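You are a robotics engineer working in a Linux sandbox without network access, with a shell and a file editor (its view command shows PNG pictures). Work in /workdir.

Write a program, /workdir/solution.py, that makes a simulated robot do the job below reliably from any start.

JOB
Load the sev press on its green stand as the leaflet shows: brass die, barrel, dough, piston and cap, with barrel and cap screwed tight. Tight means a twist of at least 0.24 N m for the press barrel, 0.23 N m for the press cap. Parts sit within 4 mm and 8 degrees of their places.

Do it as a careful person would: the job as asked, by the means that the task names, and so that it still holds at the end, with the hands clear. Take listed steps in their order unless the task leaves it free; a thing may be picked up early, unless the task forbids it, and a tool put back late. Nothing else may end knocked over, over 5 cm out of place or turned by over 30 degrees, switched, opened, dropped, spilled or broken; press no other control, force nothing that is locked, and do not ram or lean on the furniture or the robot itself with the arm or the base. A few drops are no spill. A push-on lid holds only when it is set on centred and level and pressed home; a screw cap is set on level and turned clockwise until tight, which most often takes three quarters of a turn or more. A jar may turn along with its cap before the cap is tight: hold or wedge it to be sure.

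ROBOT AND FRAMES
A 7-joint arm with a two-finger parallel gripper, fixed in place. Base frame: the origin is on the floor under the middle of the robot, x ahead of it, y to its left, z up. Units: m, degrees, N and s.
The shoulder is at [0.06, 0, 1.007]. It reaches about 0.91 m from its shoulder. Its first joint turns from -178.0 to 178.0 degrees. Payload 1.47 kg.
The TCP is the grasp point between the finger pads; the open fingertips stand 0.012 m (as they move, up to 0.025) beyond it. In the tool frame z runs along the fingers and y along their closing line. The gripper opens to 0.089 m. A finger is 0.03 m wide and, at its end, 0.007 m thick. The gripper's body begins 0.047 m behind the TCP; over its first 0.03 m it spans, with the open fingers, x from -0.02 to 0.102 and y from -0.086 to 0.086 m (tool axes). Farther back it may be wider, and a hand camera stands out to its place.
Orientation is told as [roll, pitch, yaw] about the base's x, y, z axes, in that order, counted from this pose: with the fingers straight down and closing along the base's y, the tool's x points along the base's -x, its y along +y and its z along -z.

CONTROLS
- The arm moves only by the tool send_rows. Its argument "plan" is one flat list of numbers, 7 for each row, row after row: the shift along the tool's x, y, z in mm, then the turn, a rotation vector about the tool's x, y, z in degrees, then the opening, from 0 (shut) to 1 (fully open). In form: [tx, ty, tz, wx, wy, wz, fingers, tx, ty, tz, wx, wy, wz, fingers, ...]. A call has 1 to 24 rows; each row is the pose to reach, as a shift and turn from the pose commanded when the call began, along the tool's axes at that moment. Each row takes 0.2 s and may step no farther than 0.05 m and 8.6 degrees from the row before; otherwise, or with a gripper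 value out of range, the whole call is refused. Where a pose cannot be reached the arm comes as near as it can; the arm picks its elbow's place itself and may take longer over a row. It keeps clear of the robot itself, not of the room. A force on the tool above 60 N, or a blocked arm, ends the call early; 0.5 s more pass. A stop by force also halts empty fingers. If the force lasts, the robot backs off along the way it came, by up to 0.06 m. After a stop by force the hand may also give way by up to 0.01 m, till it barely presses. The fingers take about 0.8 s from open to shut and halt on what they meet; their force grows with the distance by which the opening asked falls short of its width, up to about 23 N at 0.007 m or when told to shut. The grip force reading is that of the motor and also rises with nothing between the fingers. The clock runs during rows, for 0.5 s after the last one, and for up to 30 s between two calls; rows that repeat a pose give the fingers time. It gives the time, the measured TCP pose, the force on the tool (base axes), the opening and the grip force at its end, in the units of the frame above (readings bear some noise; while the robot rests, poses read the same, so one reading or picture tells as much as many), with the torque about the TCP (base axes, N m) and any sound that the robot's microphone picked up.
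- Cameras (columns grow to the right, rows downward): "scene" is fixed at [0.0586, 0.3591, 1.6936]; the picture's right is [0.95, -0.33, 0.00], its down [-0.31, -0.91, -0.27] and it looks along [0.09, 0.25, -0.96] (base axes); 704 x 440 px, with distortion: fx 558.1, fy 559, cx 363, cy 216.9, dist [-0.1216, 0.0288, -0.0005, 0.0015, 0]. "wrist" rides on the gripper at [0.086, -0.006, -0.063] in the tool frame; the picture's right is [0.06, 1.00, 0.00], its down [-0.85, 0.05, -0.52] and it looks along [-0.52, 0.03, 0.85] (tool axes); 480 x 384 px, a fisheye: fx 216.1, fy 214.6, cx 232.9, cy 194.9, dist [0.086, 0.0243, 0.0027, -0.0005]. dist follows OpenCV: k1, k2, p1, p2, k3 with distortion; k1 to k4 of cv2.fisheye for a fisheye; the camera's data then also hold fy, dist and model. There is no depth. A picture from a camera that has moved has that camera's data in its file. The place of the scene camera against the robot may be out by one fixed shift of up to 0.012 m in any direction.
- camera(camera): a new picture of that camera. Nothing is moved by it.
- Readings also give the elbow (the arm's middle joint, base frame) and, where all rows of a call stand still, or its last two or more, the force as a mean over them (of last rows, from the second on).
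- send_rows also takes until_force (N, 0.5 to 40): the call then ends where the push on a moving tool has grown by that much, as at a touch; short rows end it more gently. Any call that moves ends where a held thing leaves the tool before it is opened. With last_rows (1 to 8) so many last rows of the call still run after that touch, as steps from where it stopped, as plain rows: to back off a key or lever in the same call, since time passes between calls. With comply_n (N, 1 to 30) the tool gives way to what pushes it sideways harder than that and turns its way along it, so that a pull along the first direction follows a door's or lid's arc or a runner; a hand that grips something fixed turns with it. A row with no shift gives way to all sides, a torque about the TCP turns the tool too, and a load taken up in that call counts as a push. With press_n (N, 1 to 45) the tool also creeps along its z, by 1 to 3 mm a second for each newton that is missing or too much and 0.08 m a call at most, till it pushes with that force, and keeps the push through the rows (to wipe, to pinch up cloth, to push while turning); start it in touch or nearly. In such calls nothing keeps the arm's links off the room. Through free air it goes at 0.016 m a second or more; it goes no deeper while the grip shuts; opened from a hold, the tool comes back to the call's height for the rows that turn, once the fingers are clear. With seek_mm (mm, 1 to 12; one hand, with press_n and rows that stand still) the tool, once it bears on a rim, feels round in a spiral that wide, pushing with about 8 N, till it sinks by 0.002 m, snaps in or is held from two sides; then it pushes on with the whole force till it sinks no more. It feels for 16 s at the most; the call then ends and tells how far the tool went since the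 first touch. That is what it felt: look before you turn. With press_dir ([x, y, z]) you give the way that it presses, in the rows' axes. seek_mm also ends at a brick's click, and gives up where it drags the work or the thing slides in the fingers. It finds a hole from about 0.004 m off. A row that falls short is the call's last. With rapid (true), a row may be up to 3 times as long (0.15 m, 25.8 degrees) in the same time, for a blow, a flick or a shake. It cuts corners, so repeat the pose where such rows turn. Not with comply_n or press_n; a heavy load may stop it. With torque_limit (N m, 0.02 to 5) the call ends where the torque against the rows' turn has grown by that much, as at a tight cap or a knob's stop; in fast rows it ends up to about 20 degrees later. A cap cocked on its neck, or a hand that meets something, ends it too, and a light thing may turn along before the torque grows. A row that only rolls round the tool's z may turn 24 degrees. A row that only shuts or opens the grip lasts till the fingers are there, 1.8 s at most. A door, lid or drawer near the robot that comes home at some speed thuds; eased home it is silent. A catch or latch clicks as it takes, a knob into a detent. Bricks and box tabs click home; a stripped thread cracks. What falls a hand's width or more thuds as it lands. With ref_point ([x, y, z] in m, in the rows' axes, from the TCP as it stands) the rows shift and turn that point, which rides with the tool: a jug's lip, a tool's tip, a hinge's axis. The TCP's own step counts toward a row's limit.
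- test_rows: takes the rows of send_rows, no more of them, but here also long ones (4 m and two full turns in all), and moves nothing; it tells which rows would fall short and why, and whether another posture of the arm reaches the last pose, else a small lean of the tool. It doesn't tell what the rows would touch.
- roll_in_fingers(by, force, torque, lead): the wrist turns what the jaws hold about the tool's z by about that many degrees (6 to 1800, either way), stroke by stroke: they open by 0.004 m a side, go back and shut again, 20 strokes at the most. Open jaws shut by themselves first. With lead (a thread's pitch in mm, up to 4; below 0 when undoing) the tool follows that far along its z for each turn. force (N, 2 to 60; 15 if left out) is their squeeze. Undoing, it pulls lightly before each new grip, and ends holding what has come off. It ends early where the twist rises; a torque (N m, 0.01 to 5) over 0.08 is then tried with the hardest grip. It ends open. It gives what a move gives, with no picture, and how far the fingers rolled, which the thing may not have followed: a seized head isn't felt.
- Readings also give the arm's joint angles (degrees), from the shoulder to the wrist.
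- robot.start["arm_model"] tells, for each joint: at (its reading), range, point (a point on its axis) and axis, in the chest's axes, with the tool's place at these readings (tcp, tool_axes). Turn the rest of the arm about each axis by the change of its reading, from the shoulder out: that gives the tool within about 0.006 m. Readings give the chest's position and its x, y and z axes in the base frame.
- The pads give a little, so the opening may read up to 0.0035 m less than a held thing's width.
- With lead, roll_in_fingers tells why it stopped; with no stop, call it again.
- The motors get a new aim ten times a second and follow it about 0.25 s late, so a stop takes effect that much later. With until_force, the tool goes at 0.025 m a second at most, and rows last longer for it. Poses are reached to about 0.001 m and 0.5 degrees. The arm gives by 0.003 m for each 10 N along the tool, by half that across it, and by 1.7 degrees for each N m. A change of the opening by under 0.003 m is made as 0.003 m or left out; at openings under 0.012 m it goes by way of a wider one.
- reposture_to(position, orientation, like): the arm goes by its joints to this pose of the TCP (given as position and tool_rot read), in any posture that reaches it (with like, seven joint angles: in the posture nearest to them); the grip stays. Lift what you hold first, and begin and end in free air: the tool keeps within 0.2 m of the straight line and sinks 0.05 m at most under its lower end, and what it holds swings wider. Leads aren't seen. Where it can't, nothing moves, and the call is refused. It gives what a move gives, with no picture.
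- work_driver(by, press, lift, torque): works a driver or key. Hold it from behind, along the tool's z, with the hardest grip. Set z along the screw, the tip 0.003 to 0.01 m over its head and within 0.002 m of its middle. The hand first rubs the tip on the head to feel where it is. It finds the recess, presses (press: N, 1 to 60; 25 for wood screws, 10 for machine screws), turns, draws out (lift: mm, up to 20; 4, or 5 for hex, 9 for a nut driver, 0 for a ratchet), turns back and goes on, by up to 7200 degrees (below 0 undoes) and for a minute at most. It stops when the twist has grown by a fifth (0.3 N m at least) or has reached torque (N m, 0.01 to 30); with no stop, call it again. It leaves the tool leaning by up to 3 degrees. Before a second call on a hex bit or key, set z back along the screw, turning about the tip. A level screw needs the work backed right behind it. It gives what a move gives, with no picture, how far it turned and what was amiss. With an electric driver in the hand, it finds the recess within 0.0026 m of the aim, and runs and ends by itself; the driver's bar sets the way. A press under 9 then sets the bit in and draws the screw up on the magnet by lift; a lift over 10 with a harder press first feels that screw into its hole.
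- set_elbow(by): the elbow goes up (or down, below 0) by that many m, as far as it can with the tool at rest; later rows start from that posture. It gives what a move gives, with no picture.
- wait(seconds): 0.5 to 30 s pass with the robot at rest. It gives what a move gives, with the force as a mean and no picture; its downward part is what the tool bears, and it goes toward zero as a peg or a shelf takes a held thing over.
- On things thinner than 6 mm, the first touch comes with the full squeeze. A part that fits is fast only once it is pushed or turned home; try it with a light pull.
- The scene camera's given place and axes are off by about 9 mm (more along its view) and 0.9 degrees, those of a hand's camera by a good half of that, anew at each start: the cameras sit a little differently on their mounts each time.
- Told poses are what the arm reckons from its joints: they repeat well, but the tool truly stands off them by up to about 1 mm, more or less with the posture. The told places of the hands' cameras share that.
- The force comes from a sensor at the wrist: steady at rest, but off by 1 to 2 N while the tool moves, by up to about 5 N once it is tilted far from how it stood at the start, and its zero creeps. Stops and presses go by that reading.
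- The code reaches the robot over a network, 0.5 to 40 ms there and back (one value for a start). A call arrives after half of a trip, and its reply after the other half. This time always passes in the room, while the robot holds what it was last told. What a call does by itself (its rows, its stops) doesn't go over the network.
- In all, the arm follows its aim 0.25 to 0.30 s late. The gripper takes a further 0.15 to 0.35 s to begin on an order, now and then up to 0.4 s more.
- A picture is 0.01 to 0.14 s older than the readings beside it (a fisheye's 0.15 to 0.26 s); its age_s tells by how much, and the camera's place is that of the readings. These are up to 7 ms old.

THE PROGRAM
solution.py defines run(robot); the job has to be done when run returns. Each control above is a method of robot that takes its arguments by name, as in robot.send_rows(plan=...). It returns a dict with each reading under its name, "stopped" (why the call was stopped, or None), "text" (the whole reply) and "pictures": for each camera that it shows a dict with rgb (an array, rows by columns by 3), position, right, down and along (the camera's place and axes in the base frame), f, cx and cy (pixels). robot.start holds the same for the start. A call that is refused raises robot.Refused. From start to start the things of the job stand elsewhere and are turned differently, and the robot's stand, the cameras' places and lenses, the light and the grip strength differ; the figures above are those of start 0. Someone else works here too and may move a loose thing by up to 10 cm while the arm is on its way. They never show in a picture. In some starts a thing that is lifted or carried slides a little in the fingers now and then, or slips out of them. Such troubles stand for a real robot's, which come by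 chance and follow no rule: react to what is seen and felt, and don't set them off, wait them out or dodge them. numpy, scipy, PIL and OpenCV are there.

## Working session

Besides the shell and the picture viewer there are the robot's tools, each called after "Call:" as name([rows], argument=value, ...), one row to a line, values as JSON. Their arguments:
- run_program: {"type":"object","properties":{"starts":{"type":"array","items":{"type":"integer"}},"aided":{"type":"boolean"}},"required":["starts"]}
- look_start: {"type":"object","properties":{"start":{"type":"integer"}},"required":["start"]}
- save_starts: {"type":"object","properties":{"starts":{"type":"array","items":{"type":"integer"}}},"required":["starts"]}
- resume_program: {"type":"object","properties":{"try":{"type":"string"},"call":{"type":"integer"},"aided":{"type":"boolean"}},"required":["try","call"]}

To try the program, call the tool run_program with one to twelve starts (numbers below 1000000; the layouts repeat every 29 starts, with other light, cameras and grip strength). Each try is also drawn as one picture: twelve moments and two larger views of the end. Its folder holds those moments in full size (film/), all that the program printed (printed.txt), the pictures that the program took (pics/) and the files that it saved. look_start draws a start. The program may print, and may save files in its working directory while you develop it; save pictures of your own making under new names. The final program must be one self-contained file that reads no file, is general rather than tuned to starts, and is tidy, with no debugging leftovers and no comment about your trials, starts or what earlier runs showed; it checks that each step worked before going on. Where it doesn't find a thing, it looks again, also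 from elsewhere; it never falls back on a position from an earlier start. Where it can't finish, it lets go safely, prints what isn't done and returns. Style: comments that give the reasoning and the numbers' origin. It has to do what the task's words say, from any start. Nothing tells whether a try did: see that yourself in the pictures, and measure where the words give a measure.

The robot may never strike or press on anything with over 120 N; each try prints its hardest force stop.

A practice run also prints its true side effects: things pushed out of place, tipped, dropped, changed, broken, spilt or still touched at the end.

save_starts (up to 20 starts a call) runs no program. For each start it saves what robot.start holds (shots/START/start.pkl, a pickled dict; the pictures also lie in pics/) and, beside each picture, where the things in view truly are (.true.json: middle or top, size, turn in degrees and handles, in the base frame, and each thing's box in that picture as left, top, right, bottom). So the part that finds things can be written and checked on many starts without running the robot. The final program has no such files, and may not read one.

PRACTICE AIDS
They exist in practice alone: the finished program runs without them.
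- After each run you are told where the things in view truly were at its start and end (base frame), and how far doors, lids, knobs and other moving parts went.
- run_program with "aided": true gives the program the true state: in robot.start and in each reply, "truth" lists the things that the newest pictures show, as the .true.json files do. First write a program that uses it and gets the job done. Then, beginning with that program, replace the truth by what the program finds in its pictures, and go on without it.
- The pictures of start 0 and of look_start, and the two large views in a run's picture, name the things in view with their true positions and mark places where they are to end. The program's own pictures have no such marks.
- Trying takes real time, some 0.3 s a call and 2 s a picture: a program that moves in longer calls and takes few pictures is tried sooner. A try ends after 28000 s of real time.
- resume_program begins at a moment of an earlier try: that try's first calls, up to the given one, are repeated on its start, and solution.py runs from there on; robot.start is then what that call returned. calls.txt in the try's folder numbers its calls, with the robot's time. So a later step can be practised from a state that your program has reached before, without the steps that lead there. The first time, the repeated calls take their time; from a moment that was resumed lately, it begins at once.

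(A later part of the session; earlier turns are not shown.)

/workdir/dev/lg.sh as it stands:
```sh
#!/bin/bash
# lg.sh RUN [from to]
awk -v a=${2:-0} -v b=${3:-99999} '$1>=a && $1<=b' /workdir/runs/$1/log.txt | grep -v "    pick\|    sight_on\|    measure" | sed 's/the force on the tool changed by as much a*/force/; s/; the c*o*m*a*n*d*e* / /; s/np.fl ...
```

```bash
cd /workdir && cat src/40_stand.py src/50_search.py src/60_chain.py src/65_arm.py
```

```text
# ---------------------------------------------------------------- the stand

TABLE_GUESS = 0.745  # table height, good to 2 cm; it only starts the search


def stand_likeness(view, centre, half, step):
    """Map of how much each place looks like a green disc with a brass ring above it."""
    hue = view.colour - np.median(view.colour[(view.clear > 0) & (view.rgb.max(2) > 30)], 0)
    green = np.clip((-hue[..., 2] - 0.10) / 0.15, 0, 1) * view.clear
    brass = np.clip((hue[..., 1] - 0.10) / 0.25, 0, 1) * view.clear
    grid = level_grid(centre, half, step, TABLE_GUESS)
    green = lookup(green, view.project(grid + 0.005 * UP))
    brass = lookup(brass, view.project(grid + 0.07 * UP))

    def mean(image, inner, outer):
        r = flat(level_grid((0, 0), np.ceil(outer / step) * step, step, 0))
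        ring = ((r >= inner) & (r <= outer)).astype(np.float32)
        return cv2.filter2D(image, -1, ring / ring.sum())

    base = mean(green, 0, 0.056) - mean(green, 0.068, 0.085)
    ring = mean(brass, 0.024, 0.033) - (mean(brass, 0, 0.014) + mean(brass, 0.042, 0.05)) / 2
    return grid, np.maximum(base, 0) * np.maximum(ring, 0)


def peaks(score, size, floor, most):
    """Indices of the highest local maxima of a map."""
    found = np.argwhere((score == ndimage.maximum_filter(score, size)) & (score > floor))
    return sorted(map(tuple, found), key=lambda index: -score[index])[:most]


def calibrate(views, rough):
    """Find the stand and the wrist camera's true mounting together.

    The stand is bolted down, so whatever it seems to move between views from all sides
    is the camera's error. Parameters: stand shift (3), scale (1), mount (6).
    """
    spread = np.array([0.03, 0.03, 0.01, 0.06] + [0.005] * 3 + [0.01] * 3)

    def build(x):
        for view in views:
            view.remount(x[4:])
        return Part("stand", rough + x[:3], np.eye(3), 1 + x[3])

    # The colour blobs bring the model within a few pixels, from where the edges take over.
    build(0 * spread)
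    blobs = []
    for view in views:
        grid, score = stand_likeness(view, rough, 0.14, 0.002)
        blobs.append(view.project(grid.reshape(-1, 3)[score.argmax()] + 0.07 * UP))

    def misses(x):
        ring = build(x * spread).point(70)
        return np.concatenate([x] + [(v.project(ring) - uv) / 2 for v, uv in zip(views, blobs)])

    first = least_squares(misses, 0 * spread, loss="soft_l1").x * spread
    x = first + fit(lambda x: build(first + x), spread, views, reaches=(10, 8, 6, 4, 3, 2, 2, 1.5, 1.5))
    return build(x), x[4:]


# ---------------------------------------------------------------- searching the table

# How each part can rest: (tilt of its axis in degrees, height of its underside in m). The
# first is how it is laid out, the others are how it may land after a slip. The cap and the
# piston lean where rim and top both touch; the dies lie on the pegs of their rest.
RESTS = {
    "die": [(0, 0.0195), (0, 0)],
    "steel die": [(0, 0.0195)],
    "barrel": [(90, 0), (0, 0)],
    "dough": [(0, 0), (90, 0)],
    "piston": [(0, 0), (125, 0), (90, 0)],
    "cap": [(106, 0), (0, 0)],
}
CELL = 0.002   # about one pixel of a picture taken from high above the table
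LAYER = 0.005


def resting(kind, tilt, turn, middle, floor, scale):
    """A part whose middle is above a given place and whose lowest point is at `floor`."""
    part = Part(kind, np.zeros(3), rot(UP, turn) @ rot(X, tilt), scale)
    lowest = part.outline(UP)[0][:, 2].min()
    return part.moved(at_height(middle - part.middle, floor - lowest))


def edge_layers(views, grid, count):
    """Level slices through the space over the table, holding the edges that the views share.

    An edge is a complex number of twice its angle, so that either sign of contrast adds
    up; its size levels off at 1, so that a faint rim counts as much as a glaring one.
    """
    layers = np.zeros((count,) + grid.shape[:2], np.complex64)
    for i, layer in enumerate(layers):
        points = (grid + i * LAYER * UP).astype(np.float32)
        total = 0.3
        for view in views:
            uv = view.project(points)
            colour = lookup(view.colour, uv)
            slope = (cv2.Sobel(colour, -1, 0, 1) + 1j * cv2.Sobel(colour, -1, 1, 0)) / 8
            edge = (slope * slope).sum(-1)
            weight = cv2.erode(lookup(view.clear, uv), None) * unit(view.p - points)[..., 2] ** 4
            layer += weight * edge / (np.abs(edge) + 0.03 ** 2)
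            total = total + weight
        layer /= total
    return layers


def sweep(layers, part):
    """How well the edges bear out a part (given at the origin) at each place of the slices."""
    eye = part.middle + UP
    points, tangents = part.outline(eye, 4)
    shown = ~part.hides(points, eye) & (flat(tangents) > 0.7)
    cells = np.round(points[shown] / [CELL, CELL, LAYER]).astype(int)
    normals = -(tangents[shown] @ [1, -1j, 0]) ** 2
    margin = 32  # cells: half the longest part
    size = layers.shape[1] - 2 * margin
    score = np.zeros((size, size), np.complex64)
    for (i, j, k), normal in zip(cells + [margin, margin, 0], normals.astype(np.complex64)):
        score += layers[min(k, len(layers) - 1), i:i + size, j:j + size] * normal
    return np.pad(score.real, margin) / len(cells)


def refine(part, views, others, reaches=(4, 3, 2, 1.5)):
    """Fit the pose of a part that is about where it is given."""
    def build(x):
        return part.moved(x[:3], turned(x[3:]))

    return build(fit(build, [0.004, 0.004, 0.002, 0.1, 0.1, 0.15], views, others, reaches))


def square_up(part, views, others):
    """A part within 4 degrees of plumb or level is exactly so; knowing that sharpens the fit."""
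    tilt = angle(part.axis, UP)
    off = tilt - 90 * round(tilt / 90)
    if abs(off) > 4 or part.kind == "cap":
        return part
    part = part.moved(0, rot(np.cross(part.axis, UP), off))

    def build(x):
        return part.moved(x[:3], turned(x[3] * UP))

    return build(fit(build, [0.002, 0.002, 0.002, 0.05], views, others, (3, 2, 1.5)))


def best_fit(guesses, views, others, reaches=(8, 5, 3, 2, 1.5)):
    """The best supported of the fits from several guesses, with its support."""
    parts = (refine(guess, views, others, reaches) for guess in guesses)
    return max(((part, support(part, views, others)) for part in parts), key=lambda pair: pair[1])


def tipped(part):
    """A part and the same tipped four ways, as by the stand's foot or the table's edge."""
    side = azimuth(part.R[:, 0])
    return [part] + [part.moved(0, rot(heading(side + k), 10)) for k in range(0, 360, 90)]


def yellowness(part, height, radius, views):
    """Median yellow-against-blue on a circle round a part's axis, in the drawing's mm."""
    circle = np.array([heading(a) for a in range(0, 360, 15)]) @ part.R.T
    points = part.point(height) + circle * radius * part.scale / 1000
    samples = [lookup(v.colour, uv)[lookup(v.clear, uv) > 0.99, 1]
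               for v in views for uv in [v.project(points)]]
    return np.median(np.concatenate(samples + [[0]]))


def find_parts(kinds, views, centre, room):
    """The most likely pose of each kind of part within 0.4 m of a point."""
    stand = room.press[0]
    grid = level_grid(centre, 0.46, CELL, room.table)
    layers = edge_layers(views, grid, 23)  # up to the height of an upright barrel
    possible = (flat(grid - stand.p) > 0.05) & (room.leaflet.distance(grid) > 0)
    # Brass is yellower than steel by about 0.5; the stand's ring shows how brass looks today.
    least_brass = yellowness(stand, RING_TOP, 31, views) - 0.3
    found = []
    for kind in kinds:
        for unusual, (tilt, raised) in enumerate(RESTS[kind]):
            period = 360 if tilt and kind in ("cap", "piston") else 180 if tilt or kind == "cap" else 1
            poses = [resting(kind, tilt, turn, np.zeros(3), raised, stand.scale)
                     for turn in range(0, period, 10)]
            scores = np.array([sweep(layers, pose) for pose in poses])
            best = scores.max(0) * possible
            for i, j in peaks(best, 9, 0.2, 4):
                part = refine(poses[scores[:, i, j].argmax()].moved(grid[i, j]), views, room.press)
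                share = support(part, views, room.press)
                if 0.3 < share < 0.65 and not unusual and kind in ("dough", "cap"):
                    part, share = best_fit(tipped(part), views, room.press, (4, 3, 2, 1.5))
                if "die" not in kind or (kind == "die") == (yellowness(part, 4, 18, views) > least_brass):
                    found.append((share + best[i, j] - 0.2 * bool(unusual), part))
    # True parts score 1.1 to 1.7. The surest go first, and no two can share a place.
    parts = {}
    for merit, part in sorted(found, key=lambda pair: -pair[0]):
        if merit > 0.7 and all(flat(other.middle - part.middle) > 0.035 for other in parts.values()):
            parts.setdefault(part.kind, part)
    return parts


def find_free_spots(views, room):
    """Places in reach with at least 5.5 cm of plain table top to all sides, roomiest first."""
    step, centre = 0.004, room.press[0].p
    grid = level_grid(centre, 0.32, step, room.table)
    rough, seen = 0, 1e-6
    for view in views:
        uv = view.project(grid)
        weight = lookup(view.clear, uv) * unit(view.p - grid)[..., 2] ** 8
        rough = rough + weight * lookup(cv2.dilate(np.hypot(*view.slope).max(2), None), uv)
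        seen = seen + weight
    plain = (rough < 0.03 * seen) & (seen > 0.1) & (room.leaflet.distance(grid) > 0.02)
    width = ndimage.distance_transform_edt(np.pad(plain, 1))[1:-1, 1:-1] * step
    # The floor is plain too, but the table's edge parts it from the patches by the stand.
    patches = ndimage.label(width > 0.02)[0]
    width *= np.isin(patches, patches[flat(grid - centre) < 0.17]) & (flat(grid - SHOULDER) < 0.71)
    return [grid[5 * i, 5 * j] for i, j in peaks(width[::5, ::5], 1, 0.055, None)]


class Leaflet:
    """A printed board, 0.42 m wide and 0.265 m high, that leans back by 25 degrees."""

    SLOPE = np.tan(np.radians(25))

    def __init__(self, foot, away):
        self.foot, self.axes = foot, rot(UP, away)

    def distance(self, points):
        back, side, up = np.moveaxis((points - self.foot) @ self.axes, -1, 0)
        face = (up * self.SLOPE - back) / np.hypot(1, self.SLOPE)
        # Its blank margins leave its place unsure by 2 cm to either side.
        return np.max([face, np.abs(side) - 0.23, up - 0.27, back - 0.2], 0)


def find_leaflet(views, stand):
    """The leaning plane on which the print looks the same from all viewpoints."""
    step, heights = 0.003, np.arange(0.04, 0.2, 0.008)
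    grid = level_grid(stand.p, 0.6, step, stand.p[2]).astype(np.float32)
    prints = [(cv2.GaussianBlur(v.colour, (0, 0), 1.2) - cv2.GaussianBlur(v.colour, (0, 0), 4))
              * cv2.erode(v.clear, None, iterations=5)[..., None] for v in views]
    slices = []
    for z in heights:
        seen = np.array([lookup(image, v.project(grid + z * UP)) for v, image in zip(views, prints)])
        seen /= np.linalg.norm(seen, axis=-1, keepdims=True) + 0.04
        slices.append((seen.sum(0) ** 2 - (seen ** 2).sum(0)).sum(-1))
    middle = (len(grid) - 1) / 2
    aways = bearing(stand.p) + np.arange(-70, 71, 2)
    scores = np.zeros((len(aways),) + grid.shape[:2], np.float32)
    for away, score in zip(aways, scores):
        for z, agreement in zip(heights, slices):
            warp = cv2.getRotationMatrix2D((middle, middle), -away, 1)
            warp[1, 2] -= z * Leaflet.SLOPE / step
            score += cv2.warpAffine(agreement, warp, agreement.shape) / len(heights)
    scores = ndimage.uniform_filter1d(scores, round(0.38 / step), axis=2, mode="constant")
    k, i, j = np.unravel_index(scores.argmax(), scores.shape)
    # The print is densest on the board's right, so its middle is 2 cm left of the peak.
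    foot = np.array([i - middle, j - middle, 0]) * step + 0.02 * Y
    return Leaflet(stand.p + rot(UP, aways[k]) @ foot, aways[k])


# ---------------------------------------------------------------- kinematics

class Chain:
    """The arm's kinematics, for many poses at once. Joint angles are in degrees."""

    def __init__(self, start):
        model, chest = start["arm_model"], np.array(start["chest position"])
        self.at, self.axis = np.array(model["at"]), unit(np.array(model["axis"]))
        self.point, self.tcp = chest + model["point"], chest + model["tcp"]
        self.tool = np.array(model["tool_axes"]).T
        # Keep 10 degrees from every stop, and the elbow from being straight or folded up.
        self.low, self.high = (np.array(model["range"]) + [10, -10]).T
        self.low[3], self.high[3] = 36, 168
        self.high[0] = 106  # farther left, the elbow nears the mast on the robot's pedestal

    def forward(self, q):
        """TCP positions, tool axes, and a point and the axis of each joint."""
        R, shift = np.tile(np.eye(3), (len(q), 1, 1)), np.zeros((len(q), 3))
        points, axes = [], []
        for point, axis, change in zip(self.point, self.axis, np.radians(q - self.at).T):
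            points.append(R @ point + shift)
            axes.append(R @ axis)
            R = R @ turned(change[:, None] * axis)
            shift = points[-1] - R @ point
        return R @ self.tcp + shift, R @ self.tool, np.stack(points, 1), np.stack(axes, 1)

    def solve(self, P, R):
        """Elbow-up joint angles for tool poses, and their strain: 0 easy, inf out of reach."""
        out = bearing(P - 0.25 * R[:, :, 2])  # the wrist is 0.25 m behind the TCP
        q = np.tile([0.0, 20, 0, 100, 0, 60, 0], (len(P), 1))
        q[:, 0], q[:, 6] = out, wrap(out - camera_side(R))
        for _ in range(24):
            p, r, points, axes = self.forward(q)
            miss = np.hstack([P - p, 0.2 * rotvec(R @ r.transpose(0, 2, 1))])
            J = np.concatenate([np.cross(axes, p[:, None] - points), 0.2 * axes], 2)
            J[:, 2] = 0  # the third joint would only swing the elbow aside
            gram = J.transpose(0, 2, 1) @ J + 2e-4 * np.eye(6)
            step = np.degrees(J @ np.linalg.solve(gram, miss[..., None]))[..., 0]
            q += step / np.maximum(np.abs(step).max(1, keepdims=True) / 20, 1)
            q[:, 6] = wrap(q[:, 6])
            q[:, :6] = np.clip(q, self.low, self.high)[:, :6]
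        spare = np.minimum(q - self.low, self.high - q).min(1)
        # A straight wrist makes its two roll joints race, so it counts as strain too.
        strain = np.clip(1 - spare / 15, 0, 1) + np.clip(1 - q[:, 5] / 25, 0, 1.5)
        return q, np.where((np.linalg.norm(miss, axis=1) < 0.0005) & (spare >= 0), strain, np.inf)


# ---------------------------------------------------------------- the arm

class Setback(Exception):
    """A step did not come out as planned; it may be tried afresh."""


class Stuck(Exception):
    """The job cannot go on."""


GUARD = 15     # N: well over the sensor's error with a load, far under what would do harm
TURN_STEP = 8  # degrees a row; the robot takes up to 8.6
# Stops that are no bump: a limit that was asked for, a slip, the robot keeping clear of itself.
HARMLESS_STOPS = ("asked", "left the tool", "near the robot's body")


class Arm:
    """The robot's controls, in terms of base-frame poses, and its latest readings."""

    def __init__(self, robot):
        self.robot = robot
        self.chain = Chain(robot.start)
        self.read(robot.start)
        self.opening = OPEN
        self.mount = np.zeros(6)
        self.wary = False  # after one bump, all moves are slow and end at a touch
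        camera = robot.start["pictures"]["wrist"]
        self.eye = (camera["position"] - self.p) @ self.R
        # Things are best seen a little above the picture's middle, away from the fingers.
        self.gaze = unit(np.array(camera["along"]) - 0.1 * np.array(camera["down"])) @ self.R

    def read(self, reply):
        self.p = np.array(reply["position"], float)
        self.R = Rotation.from_euler("xyz", reply["tool_rot"], degrees=True).as_matrix() @ FINGERS_DOWN
        self.joints = np.array(reply["joint angles"], float)
        self.width, self.squeeze = reply["grip_width"], reply["gripper_force"]
        self.force, self.torque = np.array(reply["wrist_force"]), np.array(reply["torque"])
        self.stopped = reply["stopped"] or ""

    def plan(self, P, R):
        """Rows for a list of poses. Counting from the measured pose cancels the arm's sag."""
        turns = np.degrees(rotvec(self.R.T @ R))
        for before, turn in zip(turns, turns[1:]):
            if np.linalg.norm(turn - before) > 180:  # past half a turn: keep counting on
                turn -= 360 * unit(turn)
        rows = np.column_stack([1000 * (P - self.p) @ self.R, turns,
                                np.full(len(P), np.clip(self.opening / OPEN, 0, 1))])
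        return rows.ravel().tolist()

    def follow(self, P, R, **options):
        """Go through poses until they are done or the robot stops; tells whether all were done."""
        if self.wary:
            options.setdefault("until_force", GUARD)
        for first in range(0, max(len(P) - 1, 1), 23):  # calls overlap by a row
            rows = P[first:first + 24], R[first:first + 24]
            try:
                self.read(self.robot.send_rows(plan=self.plan(*rows), **options))
            except self.robot.Refused as why:
                raise Setback("a move was refused") from why
            if self.stopped and not any(words in self.stopped for words in HARMLESS_STOPS):
                self.wary = True
                raise Setback("the arm met something")
            if self.stopped or not self.is_at(rows[0][-1], rows[1][-1], 0.004, 2):
                return False
        return True

    def is_at(self, p, R, distance, degrees):
        return (np.linalg.norm(p - self.p) < distance
                and np.linalg.norm(rotvec(self.R.T @ R)) < np.radians(degrees))

    def can_follow(self, P, R):
        some = np.unique(np.linspace(0, len(P) - 1, 24).round().astype(int))
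        try:
            return not self.robot.test_rows(plan=self.plan(P[some], R[some])).get("would fall short")
        except self.robot.Refused:
            return False

    def line(self, p, R, step, rests=0):
        """Poses along a straight line, the last one repeated for the arm to come to rest."""
        turn = rotvec(R @ self.R.T)
        count = int(max(np.linalg.norm(p - self.p) / step, np.degrees(np.linalg.norm(turn)) / TURN_STEP)) + 1
        share = np.minimum(np.arange(1, count + rests + 1) / count, 1)[:, None]
        return self.p + share * (p - self.p), turned(share * turn) @ self.R

    def ease(self, p, R=None, step=0.012):
        """A short straight move as far as the arm reaches, repeated while it is off by 0.7 mm."""
        R = self.R if R is None else R
        for _ in range(3):
            self.follow(*self.line(p, R, step, rests=2), until_force=GUARD)
            if "force" in self.stopped:
                self.wary = True
                raise Setback("the arm met something")
            if self.is_at(p, R, 0.0007, 0.6):
                break

    def slide(self, p, R, step=0.012):
        """The same, to a pose that has to be reached."""
        self.ease(p, R, step)
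        if not self.is_at(p, R, 0.005, 3):
            raise Setback("the arm fell short")

    def feel(self, p, force, step, R=None):
        """Go straight toward a point until a touch; returns the way that is left.

        The force reading jumps as the arm sets off, so a touch has to be felt twice.
        """
        R = self.R if R is None else R
        touch = None
        for _ in range(6):
            if self.follow(*self.line(p, R, step), until_force=force):
                break
            if touch is not None and np.linalg.norm(self.p - touch) < 0.0015:
                break
            touch = self.p
        return np.linalg.norm(p - self.p)

    def creep(self, p, R):
        """Lower a lightly held part in short moves until it rests on something.

        A stop by force would take so slack a grip for empty fingers and upset it.
        """
        self.grip(self.opening)
        carried = self.force[2]
        for point in self.line(p, R, 0.004)[0]:
            self.follow(*self.line(point, R, 0.003, rests=3))
            if self.force[2] - carried > 1.3:
                break
        return np.linalg.norm(p - self.p)

    def play(self, way):
        """Aim 5 mm to either side along a direction and back; gives how far the tool swung.

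        Holding something fixed, the arm gives instead, with about 6 N.
        """
        ends = []
        for step in (0.005, -0.01, 0.01, -0.005):
            self.follow(*self.line(self.p + step * way, self.R, 0.002, rests=2))
            ends.append(self.p @ way)
        return ends[2] - ends[1]

    def grip(self, opening):
        self.opening = min(opening, OPEN)
        for _ in range(2):  # the robot cuts the call short if a part shifts in the fingers
            if self.follow(*self.line(self.p, self.R, 1, rests=2)):
                break

    def posture(self):
        """The joint angles that the present pose has with the elbow straight up."""
        q, strain = self.chain.solve(self.p[None], self.R[None])
        return q[0] if np.isfinite(strain[0]) and np.abs(q[0] - self.joints).max() < 120 else self.joints

    def settle_elbow(self):
        """Undo the sideways drift that the elbow gathers over many rows, the tool staying put."""
        q = self.posture()
        if np.abs(q - self.joints).max() > 35 and self.R[2, 2] < -0.5:
            told = Rotation.from_matrix(self.R @ FINGERS_DOWN).as_euler("xyz", degrees=True)
            with contextlib.suppress(self.robot.Refused):
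                self.read(self.robot.reposture_to(position=self.p.tolist(), orientation=told.tolist(),
                                                  like=q.tolist()))

    def look(self):
        picture = self.robot.camera(camera="wrist")["pictures"]["wrist"]
        return View(picture, (self.p, self.R, self.width), self.mount)
```

```bash
cd /workdir && cat src/68_grips.py src/70_pilot.py src/72_hold.py; cat dev/wrap.py dev/lib.py dev/t41.py dev/t45.py
```

```text
# ---------------------------------------------------------------- grips

# Width between the pads, in the drawing's mm; the piston and the cap are held by their stems.
GIRTH = {"die": 51.2, "barrel": 51.2, "dough": 42.4, "piston": 15.2, "cap": 9.2}

# Ways to hold each part, best first: (least and most slant between the fingers and the way
# down the part's axis, height of the grip on the axis, mm that the fingertips pass it by).
# The slant is also the hand's lean once the part is upright.
GRIPS = {
    "die": [(0, 30, 2, 3), (0, 20, 2, 1), (10, 20, 2, -1.5)],
    "barrel": [(50, 130, 50, 16), (50, 130, 50, 9), (0, 130, 70, 13), (50, 180, 30, 13)],
    "dough": [(0, 30, 58, 9), (40, 90, 46, 12)],
    "piston": [(0, 20, 25, 10), (0, 110, 27, 6)],
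    "cap": [(40, 140, 52, 10), (40, 140, 56, 6)],
}


def girth(part):
    return GIRTH[part.kind] * part.scale / 1000


def tool_axes(fingers, closing):
    return np.stack([np.cross(closing, fingers), closing, fingers], -1)


def grips(part, most_lean):
    """Tool poses that hold a part, what speaks against each, and a name for how it holds."""
    # Rolls count from straight down for a lying part, from outward for a standing one.
    first = -UP if abs(part.axis[2]) < 0.8 else heading(bearing(part.middle))
    first = unit(first - part.axis * (first @ part.axis))
    across = turned(np.radians(np.arange(0, 360, 10))[:, None] * part.axis) @ first
    found = []
    for rank, (least, most, height, depth) in enumerate(GRIPS[part.kind]):
        for slant, side in itertools.product(range(least, most + 1, 10), (1, -1)):
            fingers = across * np.sin(np.radians(slant)) - part.axis * np.cos(np.radians(slant))
            for R in tool_axes(fingers, side * np.cross(part.axis, across)):
                lean = angle(R[:, 2], -UP)
                if lean <= most_lean:
                    p = part.point(height) + R[:, 2] * (depth / 1000 - tip_reach(girth(part)))
                    # From the handle's side the camera cannot see where the cap's rim is.
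                    blind = part.kind == "cap" and R[:, 0] @ part.axis > 0
                    cost = 0.3 * rank + lean / 60 + abs(R[2, 1]) + blind
                    found.append((p, R, cost, (rank, slant, side)))
    P, R, cost, holds = zip(*found)
    return np.array(P), np.array(R), np.array(cost), holds


# ---------------------------------------------------------------- finding ways

AMPLE = 0.03    # a gap from which on more room brings no gain
CLUTTER = 0.02  # height of the low things that are not modelled: saucer, die rest, sweet box
LOOSE = 0.075   # height of the tallest loose part, the dough, which may have been put anywhere
AROUND = np.vstack([np.eye(3), -np.eye(3)])


class Room:
    """What is known to stand on the table."""

    def __init__(self):
        self.table = TABLE_GUESS
        self.leaflet = None
        self.press = []  # the stand and the parts fixed on it
        self.loose = {}
        self.spots = []

    def others(self, kind):
        return self.press + [part for part in self.loose.values() if part.kind != kind]

    def gap(self, points, but=None):
        """Distance of points from everything on the table but one kind of part."""
        gap = np.full(points.shape[:-1], AMPLE)
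        if not self.press:
            return gap
        stand = self.press[0]
        for part in self.others(but) + [Part("legs", stand.p, stand.R, stand.scale)]:
            near = ((points - part.middle) ** 2).sum(-1) < 0.11 ** 2
            gap[near] = np.minimum(gap[near], part.distance(points[near]))
        return np.minimum(gap, self.leaflet.distance(points))


def crowding(gap):
    """Cost of a gap: slight down to 6 mm, then steep. The models err on the large side by 4 mm."""
    cost = 0.4 * (1 - gap / AMPLE) + np.maximum(0.006 - gap, 0) / 0.002
    return np.where(gap > -0.004, cost, np.inf)


def roomy(gap, gone, flare, need):
    """Whether a way keeps the gap needed, given its gaps and the distances gone along it.

    Its ends may be tight, but from there it has to open out at the rate `flare`, and
    briskly after 0.25 m.
    """
    after, before = (flare * way + 0.1 * np.maximum(way - 0.25, 0) for way in (gone, gone[-1] - gone))
    funnel = np.minimum(gap[0] + after, gap[-1] + before)
    return (gap >= np.minimum(funnel - 0.004, need)).all()


class Pilot:
    """Takes the hand, and what it holds, about the room without touching anything."""

    def __init__(self, arm, room):
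        self.arm, self.room = arm, room
        self.held = None  # the part in the fingers, in the tool's frame

    def hand(self, width=None):
        return hand_points(self.arm.width if width is None else width, self.arm.eye)

    def spread(self, P, R, q, body):
        """Base-frame points of a body that rides with the tool, followed by the forearm's."""
        joints = self.arm.chain.forward(q)[2]
        forearm = np.linspace(joints[:, 5], joints[:, 3], 6, axis=1)[:, :, None] + 0.055 * AROUND
        return np.concatenate([P[:, None] + body @ R.transpose(0, 2, 1),
                               forearm.reshape(len(P), -1, 3)], 1)

    def cost(self, P, R, back=0, width=None, but=None):
        """How awkward tool poses are when entered straight from P + back; inf if impossible."""
        body = self.hand(width)
        total = np.zeros(len(P))
        for share in (0, 1, 0.25, 0.6) if np.any(back) else (0,):
            live = np.flatnonzero(np.isfinite(total))
            if not len(live):
                break
            at = (P + share * back)[live]
            q, strain = self.arm.chain.solve(at, R[live])
            points = self.spread(at, R[live], q, body)
            floor = np.full(points.shape[1], CLUTTER - 0.004)
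            floor[:len(body)][body[:, 2] > -0.015] = -0.0045  # fingers may go down to the table
            gap = np.minimum(self.room.gap(points, but), points[..., 2] - self.room.table - floor)
            total[live] = np.maximum(total[live], strain + crowding(gap.min(1)))
        return total

    def raised(self, p, R, body, height, aside):
        """Joints for a pose lifted until all of the body is that high, and drawn within reach."""
        lift = max(self.room.table + height - (p + body @ R.T)[:, 2].min(), 0)
        if aside and flat(away := p - 0.05 * R[:, 2] - self.room.press[0].p) > 0.03:
            p = p + aside * heading(azimuth(away))
        pulls = np.arange(-0.1, 0.2, 0.02)
        P = p + lift * UP - pulls[:, None] * heading(bearing(p))
        q, strain = self.arm.chain.solve(P, np.tile(R, (len(P), 1, 1)))
        return q[np.argmin(strain + 25 * np.abs(pulls))]

    def sketches(self, p, R, body):
        """Lists of joint angles that lead to a pose, lowest and plainest first."""
        arm = self.arm
        start, goal = arm.posture(), arm.chain.solve(p[None], R[None])[0][0]
        yield start, goal
        for height, aside in itertools.product((0.11, 0.16, 0.22, 0.27, 0.33),
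                                               (0, 0.05) if self.room.press else (0,)):
            up, over = (self.raised(*pose, body, height, aside) for pose in ((arm.p, arm.R), (p, R)))
            yield start, up, over, goal
        # Behind the press, at full stretch, the arm can only rise once it has swung sideways.
        swings = np.outer((0, 8, -8, 15, -15), np.eye(7)[0])
        for first, last in itertools.product(swings, swings):
            yield start, start + first, up + first, over + last, goal + last, goal

    def routes(self, p, R):
        """Clear ways to a pose. Blending joint angles keeps them within reach."""
        body = np.vstack([self.hand()] + ([self.held.skin()] if self.held else []))
        for flare, stops in ((flare, stops) for flare in (0.1, 0.01) for stops in self.sketches(p, R, body)):
            q = np.vstack([np.linspace(a, b, int(np.abs(b - a).max() / 2) + 2)
                           for a, b in zip(stops, stops[1:])])
            P, axes = self.arm.chain.forward(q)[:2]
            points = self.spread(P, axes, q, body)
            gone = np.r_[0, np.linalg.norm(np.diff(points, axis=0), axis=2).max(1).cumsum()]
            if (roomy(points[..., 2].min(1) - self.room.table, gone, flare, LOOSE)
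                    and roomy(self.room.gap(points).min(1), gone, flare, 0.02)):
                yield self.paced(q, P, axes, p)

    def paced(self, q, P, axes, p):
        """Rows along a finely sampled way, ending at rest exactly at its goal."""
        shifts = np.linalg.norm(np.diff(P, axis=0), axis=1) / (0.02 if self.held else 0.03)
        turns = np.degrees(np.linalg.norm(rotvec(axes[1:] @ axes[:-1].transpose(0, 2, 1)), axis=1))
        rows = np.r_[0, np.maximum(np.maximum(shifts, turns / (TURN_STEP - 0.5)), 1e-6).cumsum()]
        count = int(rows[-1]) + 1
        share = np.minimum(np.arange(1, count + 3) / count, 1)
        paced = np.column_stack([np.interp(share * rows[-1], rows, joint) for joint in q.T])
        way, axes = self.arm.chain.forward(paced)[:2]
        return way + np.outer(1 - share, self.arm.p - P[0]) + np.outer(share, p - P[-1]), axes

    def travel(self, P, R, cost, back=0):
        """Go to P + back of the cheapest pose that can be reached; returns its index."""
        arm = self.arm
        if self.room.gap(arm.p + self.hand() @ arm.R.T).min() >= AMPLE and not self.held:
            arm.settle_elbow()
        starts = P + back
        for index in np.argsort(cost)[:min(12, np.isfinite(cost).sum())]:
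            for _ in range(3):  # a move may be cut short with nothing amiss
                clear = ((places, axes) for places, axes in self.routes(starts[index], R[index])
                         if arm.can_follow(np.r_[places, P[index, None]], np.r_[axes, R[index, None]]))
                way = next(clear, None)
                if way is None:
                    break
                arrived = arm.follow(*way)
                self.check_hold()
                if arrived:
                    return index
        raise Setback("no clear way was found")

    def swivel(self, p, R):
        """Turn the hand on the spot, whichever way round its joints allow."""
        arm = self.arm
        q = np.linspace(arm.posture(), arm.chain.solve(p[None], R[None])[0][0], 100)
        axes = self.paced(q, *arm.chain.forward(q)[:2], p)[1]
        arm.follow(np.linspace(arm.p, p, len(axes)), axes)
        arm.slide(p, R)

    def look_from(self, p, R):
        """A picture from a pose, or from the nearest one within reach."""
        pulls = np.arange(-0.2, 0.3, 0.02)
        P, R = p - pulls[:, None] * heading(bearing(p)), np.tile(R, (len(pulls), 1, 1))
        self.travel(P, R, self.cost(P, R) + 50 * np.abs(pulls))
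        return self.arm.look()

    def overview(self, centre):
        """Five pictures from above the leaflet's height that cover 0.35 m round a point."""
        views = []
        for ahead, left, lean in ((-0.17, -0.08, 10), (-0.04, -0.13, 25), (-0.04, 0.03, 25),
                                  (-0.04, 0.19, 25), (-0.17, 0.12, 10)):
            p = at_height(centre + rot(UP, bearing(centre)) @ [ahead, left, 0], self.room.table + 0.31)
            views.append(self.look_from(p, attitude(bearing(centre), lean, bearing(centre))))
        return views

    def close_views(self, part):
        """Two pictures of a place from about 0.2 m, their lines of sight well apart."""
        arm, out = self.arm, bearing(part.middle)
        choices = np.array(list(itertools.product((0.2, 0.25, 0.31), (0, 15, 30, 45), range(-140, 141, 20))))
        R = np.array([attitude(out + side, lean, out) for _, lean, side in choices])
        sights = R @ arm.gaze
        eyes = part.middle - choices[:, :1] * sights
        P = eyes - R @ arm.eye
        cost = self.cost(P, R) + choices @ [8, 0.005, 0] + angle(sights, -UP) / 100
        lines = np.linspace(part.middle, eyes, 12, axis=1)[:, 3:]
        cost += 2 * (1 - self.room.gap(lines, part.kind).min(1) / AMPLE)
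        cost[self.room.gap(P[:, None] + self.hand() @ R.transpose(0, 2, 1)).min(1) < 0.02] = np.inf
        views = []
        for _ in range(2):
            turn = np.abs(choices[:, 2] - wrap(camera_side(arm.R) - bearing(arm.p)))
            index = self.travel(P, R, cost + turn / 1000)
            views.append(arm.look())
            cost += np.maximum(40 - angle(sights, sights[index]), 0) / 10
        return views

    def check_hold(self):
        """Raise a setback if the part that should be held is gone."""
        if self.held is None:
            return
        # Fingers told to shut close up when they lose a part; on dough they only go slack.
        give = 0.012 if self.held.kind == "dough" else 0.005
        if self.arm.width < girth(self.held) - give or self.arm.squeeze < 0.8:
            self.held = None
            raise Setback("it slipped out of the fingers")


# ---------------------------------------------------------------- watching a held part

class Watch:
    """Follows a part's slides in the fingers with the hand's camera.

    Its place is best known when it has just been gripped, so only changes from the picture
    taken then are used. That cancels the errors of the camera and of the model.
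    """

    def __init__(self, arm, held, others):
        self.arm, self.others = arm, others
        self.gripped = self.seen = held
        self.pads = (tip_reach(arm.width) - 0.012) * UP
        view = self.look()
        self.seen, self.clearness = self.settle(self.settle(held, view)[0], view)
        if np.linalg.norm(self.seen.p - held.p) > 0.005 or self.clearness < 0.45:
            self.seen, self.clearness = held, 0.5  # half hidden, or off by more than those errors
        self.first = self.seen

    def look(self):
        view = self.arm.look()
        if self.seen.kind == "dough":
            view.flatten(self.arm.width / girth(self.seen))
        return view

    def rate(self, part, view, shifts=np.zeros((1, 3))):
        return agreement(part.carried(self.arm.p, self.arm.R), shifts @ self.arm.R.T, view, self.others)

    def settle(self, guess, view):
        """The fit nearest to a guess, and how well it agrees with the picture."""
        def slid(x):  # between flat pads it can only slide along them, pivot and spin
            return guess.moved(x[:3], turned(x[3] * Y) @ turned(x[4] * guess.axis), self.pads)

        part = slid(fit(lambda x: slid(x).carried(self.arm.p, self.arm.R),
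                        [0.002, 0.0005, 0.002, 0.03, 0.1], [view], self.others, (8, 5, 3, 2, 1.5)))
        return part, self.rate(part, view)[0]

    def search(self, view):
        """The best fit among slides of up to 14 mm and 36 degrees; small ones are likelier."""
        steps = np.arange(-14, 15) / 1000
        shifts = np.array(list(itertools.product(steps, [0], steps)))
        guesses = []
        for pivot in range(-36, 37, 3):
            part = self.first.moved(0, rot(Y, pivot), self.pads)
            scores = self.rate(part, view, shifts) - 8 * np.linalg.norm(shifts, axis=1) - abs(pivot) / 200
            guesses.append((scores.max(), part.moved(shifts[scores.argmax()])))
        return self.settle(max(guesses, key=lambda pair: pair[0])[1], view)

    def upturn(self):
        """Count the part's other end as its foot from now on."""
        self.gripped, self.first, self.seen = map(Part.upturned, (self.gripped, self.first, self.seen))

    def slide(self):
        """The part's new place in the fingers, or None if it has not moved since the last look."""
        view = self.look()
        part, clearness = self.settle(self.seen, view)
        if clearness < max(self.clearness - 0.08, 0.45):
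            other = self.search(view)
            if other[1] > clearness + 0.06:
                part, clearness = other
        if clearness < 0.35:
            if part.kind == "cap":  # only the cap would fall off the press if let go askew
                raise Setback("it cannot be made out in the fingers")
            return None
        # One picture is good to about 1.5 mm and 4 degrees.
        if np.linalg.norm(part.p - self.seen.p) < 0.0015 and angle(part.axis, self.seen.axis) < 4:
            return None
        self.seen = part
        return self.gripped.moved(part.p - self.first.p, part.R @ self.first.R.T, self.gripped.p)


# ======== development logging (not part of the final program)
import builtins, pickle, time, sys, traceback
np.set_printoptions(precision=4, suppress=True, linewidth=200)
_LOG = open('log.txt', 'w'); _S = dict(n=0, t=0, views=[], T={}, job=None, depth=0)
_N = {'die':'brass sev die','barrel':'press barrel','dough':'gram flour dough','piston':'press piston','cap':'press cap','steel die':'steel gathiya die'}
def _say(*a): builtins.print('%3d %4.0f' % (_S['n'], _S['t']), *a, file=_LOG, flush=True)
def print(*a): builtins.print(*a); _say('PRINT', *a)
class _Robot:
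    def __init__(s, r): s.r = r; s.start = r.start; s.Refused = r.Refused
    def __getattr__(s, name):
        f = getattr(s.r, name)
        def g(**kw):
            try: o = f(**kw)
            except s.Refused as e: _say('REFUSED', name, str(e)[:200]); raise
            finally: _S['n'] += 1
            _S['t'] = o.get('t', _S['t'])
            if name == 'camera':
                _S['T'] = {t['name']: t for t in o.get('truth') or []}; a = _S['job'].arm
                c = dict(o['pictures'][kw['camera']]); c.update(tag=sys._getframe(2).f_code.co_name, tp=a.p, tR=a.R, w=a.width, truth=o.get('truth'), mount=a.mount, n=_S['n'])
                h = _S['job'].pilot.held; c['held'] = h and (h.kind, h.p, h.R, h.scale)
                _S['views'].append(c)
            elif name == 'test_rows':
                if o.get('would fall short'): _say('  test', o['would fall short'][:140])
            else:
                sh = [v for k, v in o.items() if 'reach' in k]
                if o['stopped'] or sh or 'sound' in o['text'] or 'heard' in o['text']:
                    _say('  stop', (o['stopped'] or '')[11:(60 if 'blocked' not in (o['stopped'] or '') else 90)], str(sh)[:130] if sh else '', o['position'], 'F', o['wrist_force'], 'Tz', o['torque'][2], 'w', o['grip_width'], o['gripper_force'], {k: v for k, v in o.items() if 'sound' in k or 'heard' in k} or '', o['joint angles'] if sh or 'blocked' in (o['stopped'] or '') else '')
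            return o
        return g
def _cmp(part):
    if part is None: return 'None'
    t = _S['T'].get(_N[part.kind])
    return '%s %s tilt %.0f ' % (part.kind, part.middle.round(3), angle(part.axis, UP)) + ('err %s true tilt %s' % ((1000 * (part.middle - t['centre'])).round(1), t['tilt']) if t else '')
_CODES = [f.__code__ for f in vars(Job).values() if hasattr(f, '__code__')]
def _after(cls, name, note):
    f = getattr(cls, name)
    def g(self, *a, **k):
        t0 = time.process_time(); r = f(self, *a, **k); _say(name, note(self, r, *a), '(%.0fs)' % (time.process_time() - t0) if time.process_time() - t0 > 3 else ''); return r
    setattr(cls, name, g)
_after(Job, 'measure_stand', lambda j, r, g: (r, j.stand and j.stand.p, j.stand and round(float(j.stand.scale), 3), j.stand and round(float(flat(j.stand.p - SHOULDER)), 3)))
_after(Job, 'take_stock', lambda j, r, *a: '; '.join('%s %s %.0f' % (k, p.middle.round(3), angle(p.axis, UP)) for k, p in j.room.loose.items()) + ' spots %d' % len(j.room.spots))
_after(Job, 'locate', lambda j, r, k: _cmp(j.room.loose[k]) + ' sup %.2f v%d' % (support(j.room.loose[k], r, j.room.others(k)), len(_S['views']) - 1))
_after(Job, 'choose_grip', lambda j, r, p, m: 'cost %.2f slant %.0f lean %.0f cam %.2f open %.3f' % (r[2].min(), angle(r[1][r[2].argmin()][:, 2], -p.axis), angle(r[1][r[2].argmin()][:, 2], -UP), r[1][r[2].argmin()][:, 0] @ p.axis, r[3]))
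_after(Watch, 'slide', lambda w, r: '%s %s w %.4f %.1f v%d %s' % ('SLID %.1f' % (1000 * np.linalg.norm(r.p - w.gripped.p)) if r else 'same', _cmp((r or _S['job'].pilot.held).carried(w.arm.p, w.arm.R)), w.arm.width, w.arm.squeeze, len(_S['views']) - 1, _S.pop('fit', '')))
_after(Job, 'held_foot', lambda j, r: round(float(r), 1))
_play = Arm.play
def _p(a, way):
    f, p0, F0, L = a.follow, a.p, a.force, []
    def g(*x, **k): r = f(*x, **k); L.append('%.1f/%.1fN' % (1000 * (a.p - p0) @ way, (a.force - F0) @ way)); return r
    a.follow = g
    try: r = _play(a, way)
    finally: del a.follow
    _say('play %.1f' % (1000 * r), *L, 'dz %.1f' % (1000 * (a.p - p0)[2])); return r
Arm.play = _p
_settle = Watch.settle
def _s(self, *a):
    r = _settle(self, *a); _S['fit'] = _S.get('fit', '') + ' %.2f' % r[1]; return r
Watch.settle = _s
_after(Job, 'pick', lambda j, r, k: 'w %.4f %.1f v%d %s' % (j.arm.width, j.arm.squeeze, len(_S['views']) - 1, _S.pop('fit', '')))
_after(Job, 'squeeze_gently', lambda j, r, w: (round(w, 4), j.arm.opening, j.arm.width, j.arm.squeeze))
_after(Job, 'probe', lambda j, r, h, l, *a: (r and round(float(r), 1), l))
_after(Job, 'sight_on_press', lambda j, r, k: _cmp(r) + (' foot %.1f' % j.drawn_height(r.p) if r else '') + ' v%d' % (len(_S['views']) - 1))
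_after(Job, 'tighten', lambda j, r, *a: np.round(r, 2))
_after(Job, 'screw', lambda j, r, p: r)
_after(Job, 'put_down', lambda j, r: '')
def _trace(frame, event, arg):
    n = frame.f_code.co_name
    if event == 'return' and n in ('sight_held', 'set_in', 'screw', 'tighten', 'pick', 'sight_on_press', 'measure_stand'):
        L = frame.f_locals
        if n == 'sight_held': _S['fit'] = 'sup %.2f d %s %.1f%s' % (arg[1], (1000 * (arg[0].p - L['held'].p)).round(1), angle(arg[0].axis, L['held'].axis), ' multi' * ('other' in L))
        else: _say('   ', n, {k: np.round(L[k], 3).tolist() for k in ('foot', 'sunk', 'along', 'across', 'total', 'stalls', 'twists', 'zero', 'short', 'share') if k in L})
_init = Job.__init__
def _i(self, robot): _init(self, robot); _S['job'] = self
Job.__init__ = _i
def _snap(name):
    f = getattr(Job, name)
    def g(self, *a, **k):
        r = self.room; P = lambda p: p and (p.kind, p.p, p.R, p.scale)
        _S.setdefault('snaps', {})[_S['n']] = dict(at=name, todo=list(self.todo), press=[P(p) for p in r.press], loose=[P(p) for p in r.loose.values()], spots=r.spots, mount=self.arm.mount, held=P(self.pilot.held), opening=self.arm.opening, pose=(self.arm.p, self.arm.R, self.arm.width), taken=[P(p) for p in self.taken], watch=self.watch and (P(self.watch.gripped), P(self.watch.seen), P(self.watch.first), self.watch.pads, self.watch.clearness), leaflet=(r.leaflet.foot, azimuth(r.leaflet.axes[:, 0])))
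        return f(self, *a, **k)
    setattr(Job, name, g)
for _n in ('pick', 'set_in', 'screwed_on'): _snap(_n)
_RESUME = None
def _restore(j):
    s = _RESUME['snap']; r = j.room; j.arm.read(_S['now']); j.todo = s['todo']; r.press = [Part(*p) for p in s['press']]; j.stand = r.press[0]; r.table = j.stand.p[2]
    r.loose = {p[0]: Part(*p) for p in s['loose']}; r.spots = s['spots']; j.arm.mount = s['mount']; j.pilot.held = s['held'] and Part(*s['held']); j.arm.opening = s['opening']; j.taken = [Part(*p) for p in s['taken']]; r.leaflet = Leaflet(*s['leaflet'])
    if s.get('watch'):
        w = j.watch = Watch.__new__(Watch); w.arm, w.others = j.arm, r.press; w.gripped, w.seen, w.first = (Part(*p) for p in s['watch'][:3]); w.pads, w.clearness = s['watch'][3:]
    for name in {'pick': (), 'set_in': ('free_hand', 'pick'), 'screwed_on': ('pick', 'set_in')}[s['at']]:
        setattr(j, name, lambda *a, name=name: delattr(j, name))
_run = run
def run(robot):
    mon = sys.monitoring; mon.use_tool_id(4, 'dev'); mon.register_callback(4, mon.events.PY_RETURN, lambda code, off, val: _trace(sys._getframe(1), 'return', val))
    for f in _CODES: mon.set_local_events(4, f, mon.events.PY_RETURN)
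    robot = _Robot(robot)
    if _RESUME: _S['now'], robot.start, _S['n'], Job.find_stand = robot.start, _RESUME['start'], _RESUME['n'], _restore
    try: _run(robot)
    except Exception: _say(traceback.format_exc()); raise
    finally:
        j = _S['job']; _say('cpu %.0f pics %d' % (time.process_time(), len(_S['views'])))
        for c in _S['views']: c['rgb'] = cv2.imencode('.png', np.asarray(c['rgb'], np.uint8))[1]
        pickle.dump(_S['views'], open('views.pkl', 'wb'))
        if j.stand: pickle.dump((j.stand.p, j.stand.scale, j.arm.mount, j.room.leaflet.foot, azimuth(j.room.leaflet.axes[:, 0]), {k: v for k, v in robot.start.items()}), open('cal.pkl', 'wb'))
        pickle.dump(_S.get('snaps'), open('snaps.pkl', 'wb'))
import sys,pickle,glob,time,os
sys.path.insert(0,'/workdir/dev')
from sheet import sheet
exec(''.join(open(f).read() for f in sorted(glob.glob('/workdir/src/*.py'))))
np.set_printoptions(precision=4,suppress=True,linewidth=180)
def load(d):
    V=pickle.load(open(d+'/views.pkl','rb')); T={}; out=[]
    for c in V:
        if c['rgb'].ndim<3: c['rgb']=cv2.imdecode(c['rgb'],1)
        v=View(c,(c['tp'],c['tR'],c['w']) if 'tp' in c and c['model']=='fisheye' else None,V[-1].get('mount',np.zeros(6))); v.tag=c['tag']; out.append(v)
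        for t in c.get('truth') or []: T.setdefault(t['name'],t)
    return out,T
def draw(v,parts,centre=None,half=80,zoom=3,mask=False,dots=True):
    im=v.rgb.astype(np.uint8)[...,::-1].copy()
    if mask: im[v.clear<0.5,2]=140
    c=v.project(parts[0].point(TUBES[parts[0].kind][-1][1]*0.6) if centre is None else centre) if half else np.array([240,192])
    hx,hy=(half,half) if half else (240,192)
    M=np.array([[zoom,0,-(c[0]-hx)*zoom],[0,zoom,-(c[1]-hy)*zoom]],float)
    im=cv2.warpAffine(im,M,(int(2*hx*zoom),int(2*hy*zoom)),flags=cv2.INTER_CUBIC)
    for p in parts if dots else []:
        _,uv,_=sighted(p,v,[q for q in parts if q is not p])
        for u in uv: cv2.circle(im,tuple(np.round((M@np.r_[u,1])*4).astype(int)),3,(255,0,255),-1,cv2.LINE_AA,2)
    return im
NAMES={'die':'brass sev die','barrel':'press barrel','dough':'gram flour dough','piston':'press piston','cap':'press cap'}
def job_at(run,n):
    d='/workdir/runs/'+run; s=pickle.load(open(d+'/snaps.pkl','rb'))[n]
    class Rb: start=pickle.load(open(d+'/cal.pkl','rb'))[5]
    j=Job(Rb()); r=j.room; j.todo=s['todo']; r.press=[Part(*p) for p in s['press']]; j.stand=r.press[0]; r.table=j.stand.p[2]
    r.loose={p[0]:Part(*p) for p in s['loose']}; r.spots=s['spots']; j.arm.mount=s['mount']; j.pilot.held=s['held'] and Part(*s['held']); r.leaflet=Leaflet(*s['leaflet'])
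    c=[c for c in pickle.load(open(d+'/views.pkl','rb')) if c['n']<=n][-1]; a=j.arm; a.p,a.R,a.width=s.get('pose') or (c['tp'],c['tR'],c['w']); a.joints=a.chain.solve(a.p[None],a.R[None])[0][0]
    return j
from lib import *
ims=[]
for run in sys.argv[1:]:
    V,T=load('runs/'+run); sn=pickle.load(open('runs/'+run+'/snaps.pkl','rb')); j=job_at(run,min(sn)); room=j.room
    views=[v for v in V if v.hand is not None][:9]
    step, centre = 0.004, room.press[0].p
    grid = level_grid(centre, 0.32, step, room.table)
    rough, seen, col = 0, 1e-6, 0
    for view in views:
        uv = view.project(grid)
        weight = lookup(view.clear, uv) * unit(view.p - grid)[..., 2] ** 8
        rough = rough + weight * lookup(cv2.dilate(np.hypot(*view.slope).max(2), None), uv)
        seen = seen + weight; col=col+weight[...,None]*lookup(view.rgb,uv)
    im=(col/seen[...,None]).astype(np.uint8)[...,::-1].copy()
    im=cv2.resize(im,None,fx=3,fy=3)
    r=flat(grid-SHOULDER); e=cv2.resize(np.uint8((np.abs(r-0.68)<0.002)|(np.abs(r-0.35)<0.002)),None,fx=3,fy=3); im[e>0]=(255,0,0)
    for s in room.spots:
        i,k=((s-grid[0,0])[:2]/step*3).astype(int); cv2.circle(im,(k,i),2,(0,0,255),-1)
    ims.append(im[::-1,::-1])
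rows=[np.hstack(ims[i:i+3]) for i in range(0,len(ims),3)]
cv2.imwrite('pics/a.png',np.vstack(rows))
from lib import *
def tr(P,R,cost,back=0):
    i=cost.argmin(); t0=time.time(); ws=list(itertools.islice(j.pilot.routes((P+back)[i],R[i]),2)); print('finite',np.isfinite(cost).sum(),len(cost),cost.min(),[len(w[0]) for w in ws],time.time()-t0); raise Setback('x')
j=job_at('029_start33',290); j.pilot.travel=tr
try: j.sight_on_press('cap')
except Setback: pass
j=job_at('029_start12',103); j.pilot.travel=tr; j.taken=[Part(*pickle.load(open('runs/029_start12/snaps.pkl','rb'))[103]['taken'])]
try: j.put_down()
except Setback: pass
```

```bash
cd /workdir && dev/lg.sh 040_start67 | head -60; python dev/t41.py 040_start67 029_start38 022_start9
```

```text
 35 45 stop row 10: force [0.2466, 0.5903, 0.8384] F [0.1, 0.0, 0.4] Tz 0.0 w 0.0 22.2 
 36 46 stop row 3: force [0.2466, 0.5902, 0.8384] F [0.1, -0.3, 0.5] Tz 0.0 w 0.0 22.7 
 39 51 probe (82.5, 74.9) 
 39 51 take_stock steel die [0.046 0.632 0.759] 2; barrel [0.241 0.716 0.761] 89; die [0.088 0.711 0.759] 2; dough [0.304 0.528 0.767] 1; piston [0.36
 39 51 measure_stand (True, array([0.2554, 0.6173, 0.7363]), 0.941, 0.647) (20s)
 46 74 locate die [0.088 0.711 0.759] tilt 0 err [-0.2 0.4 0.3]/0 sup 0.85 v11 
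 46 74 choose_grip cost 0.64 slant 10 lean 10 cam -0.17 open 0.061 
 57 92 pick w 0.0477 27.8 v13 0.65 0.65 
 60 96 slide same die [0.256 0.617 0.841] tilt 0 err [-0.3 0.1 -0.4]/0 w 0.0477 27.0 v14 0.62 
 62 98 held_foot 87.1 
 64 102 set_in {'along': 0, 'across': 0}
 72 114 stop row 12: force [0.2561, 0.6177, 0.8311] F [0.1, -0.3, 0.3] Tz 0.01 w 0.0 22.0 
 73 116 stop row 5: force [0.2559, 0.6174, 0.8311] F [-0.3, -0.3, 0.6] Tz 0.0 w 0.0 23.3 
 75 120 probe (74.1, 67.5) 
 75 120 PRINT die: done
 82 129 locate barrel [0.241 0.716 0.761] tilt 90 err [-0.8 -0.2 0.3]/90 sup 0.90 v16 
 82 129 choose_grip cost 5.10 slant 120 lean 30 cam -0.87 open 0.061 
 92 150 pick w 0.0488 28.1 v18 0.59 0.59 
 92 150 PRINT barrel: it needs another hold to go in
 96 158 stop row 20: force [0.2344, 0.7152, 0.7729] F [-0.5, -0.4, -2.1] Tz 0.01 w 0.0488 27.6 
 97 160 stop row 3: force [0.2337, 0.7158, 0.7733] F [-0.6, -0.5, -2.0] Tz 0.04 w 0.0488 27.8 
 99 165 put_down 
106 174 locate barrel [0.241 0.714 0.761] tilt 90 err [0.4 0.7 0. ]/90 sup 0.87 v20 
106 174 choose_grip cost 5.12 slant 120 lean 30 cam -0.87 open 0.061 
117 196 pick w 0.0485 27.7 v22 0.64 0.64 
117 196 PRINT barrel: it needs another hold to go in
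121 205 stop row 19: force [0.2344, 0.7158, 0.7731] F [-0.5, -0.6, -1.9] Tz 0.03 w 0.0485 28.3 
122 206 stop row 4: force [0.2343, 0.7149, 0.7733] F [-0.5, -0.5, -2.0] Tz 0.03 w 0.0485 27.6 
125 212 put_down 
132 222 locate barrel [0.24 0.718 0.761] tilt 90 err [-0.9 0.2 0.1]/90 sup 0.89 v24 
132 222 choose_grip cost 4.97 slant 130 lean 40 cam 0.77 open 0.061 
141 237 pick w 0.0488 27.3 v26 0.62 0.62 
141 237 PRINT barrel: it needs another hold to go in
145 246 stop row 20: force [0.237, 0.7157, 0.7661] F [-1.0, -0.6, -2.1] Tz 0.06 w 0.0488 27.6 
146 247 stop row 4: force [0.2372, 0.7157, 0.7661] F [-0.8, -0.8, -2.1] Tz 0.07 w 0.0488 27.6 
149 253 put_down 
156 262 locate barrel [0.242 0.715 0.761] tilt 90 err [-0.2 0.3 0. ]/90 sup 0.88 v28 
156 262 choose_grip cost 5.11 slant 120 lean 30 cam -0.87 open 0.061 
166 279 pick w 0.0485 27.9 v30 0.26 0.26 
166 279 PRINT barrel: it needs another hold to go in
170 287 stop row 20: force [0.2346, 0.7157, 0.7728] F [-0.6, -0.7, -1.8] Tz 0.03 w 0.0485 27.8 
171 289 stop row 4: force [0.2344, 0.7156, 0.7728] F [-0.5, -0.6, -1.8] Tz 0.03 w 0.0485 27.4 
173 294 put_down 
180 303 locate barrel [0.241 0.717 0.761] tilt 90 err [-0.2 0.3 0.2]/90 sup 0.90 v32 
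180 303 choose_grip cost 4.99 slant 130 lean 40 cam 0.77 open 0.061 
189 318 pick w 0.0485 28.0 v34 0.62 0.63 
189 318 PRINT barrel: it needs another hold to go in
189 318 PRINT Stopped at the barrel: it needs another hold to go in. Not done: barrel, dough, piston, cap.
193 327 stop row 19: force [0.2362, 0.7157, 0.7668] F [-0.7, -0.5, -2.5] Tz 0.06 w 0.0485 28.3 
194 328 stop row 3: force [0.2361, 0.7152, 0.7668] F [-0.8, -0.7, -2.2] Tz 0.08 w 0.0485 27.6 
197 334 put_down 
201 340 cpu 31 pics 36
```

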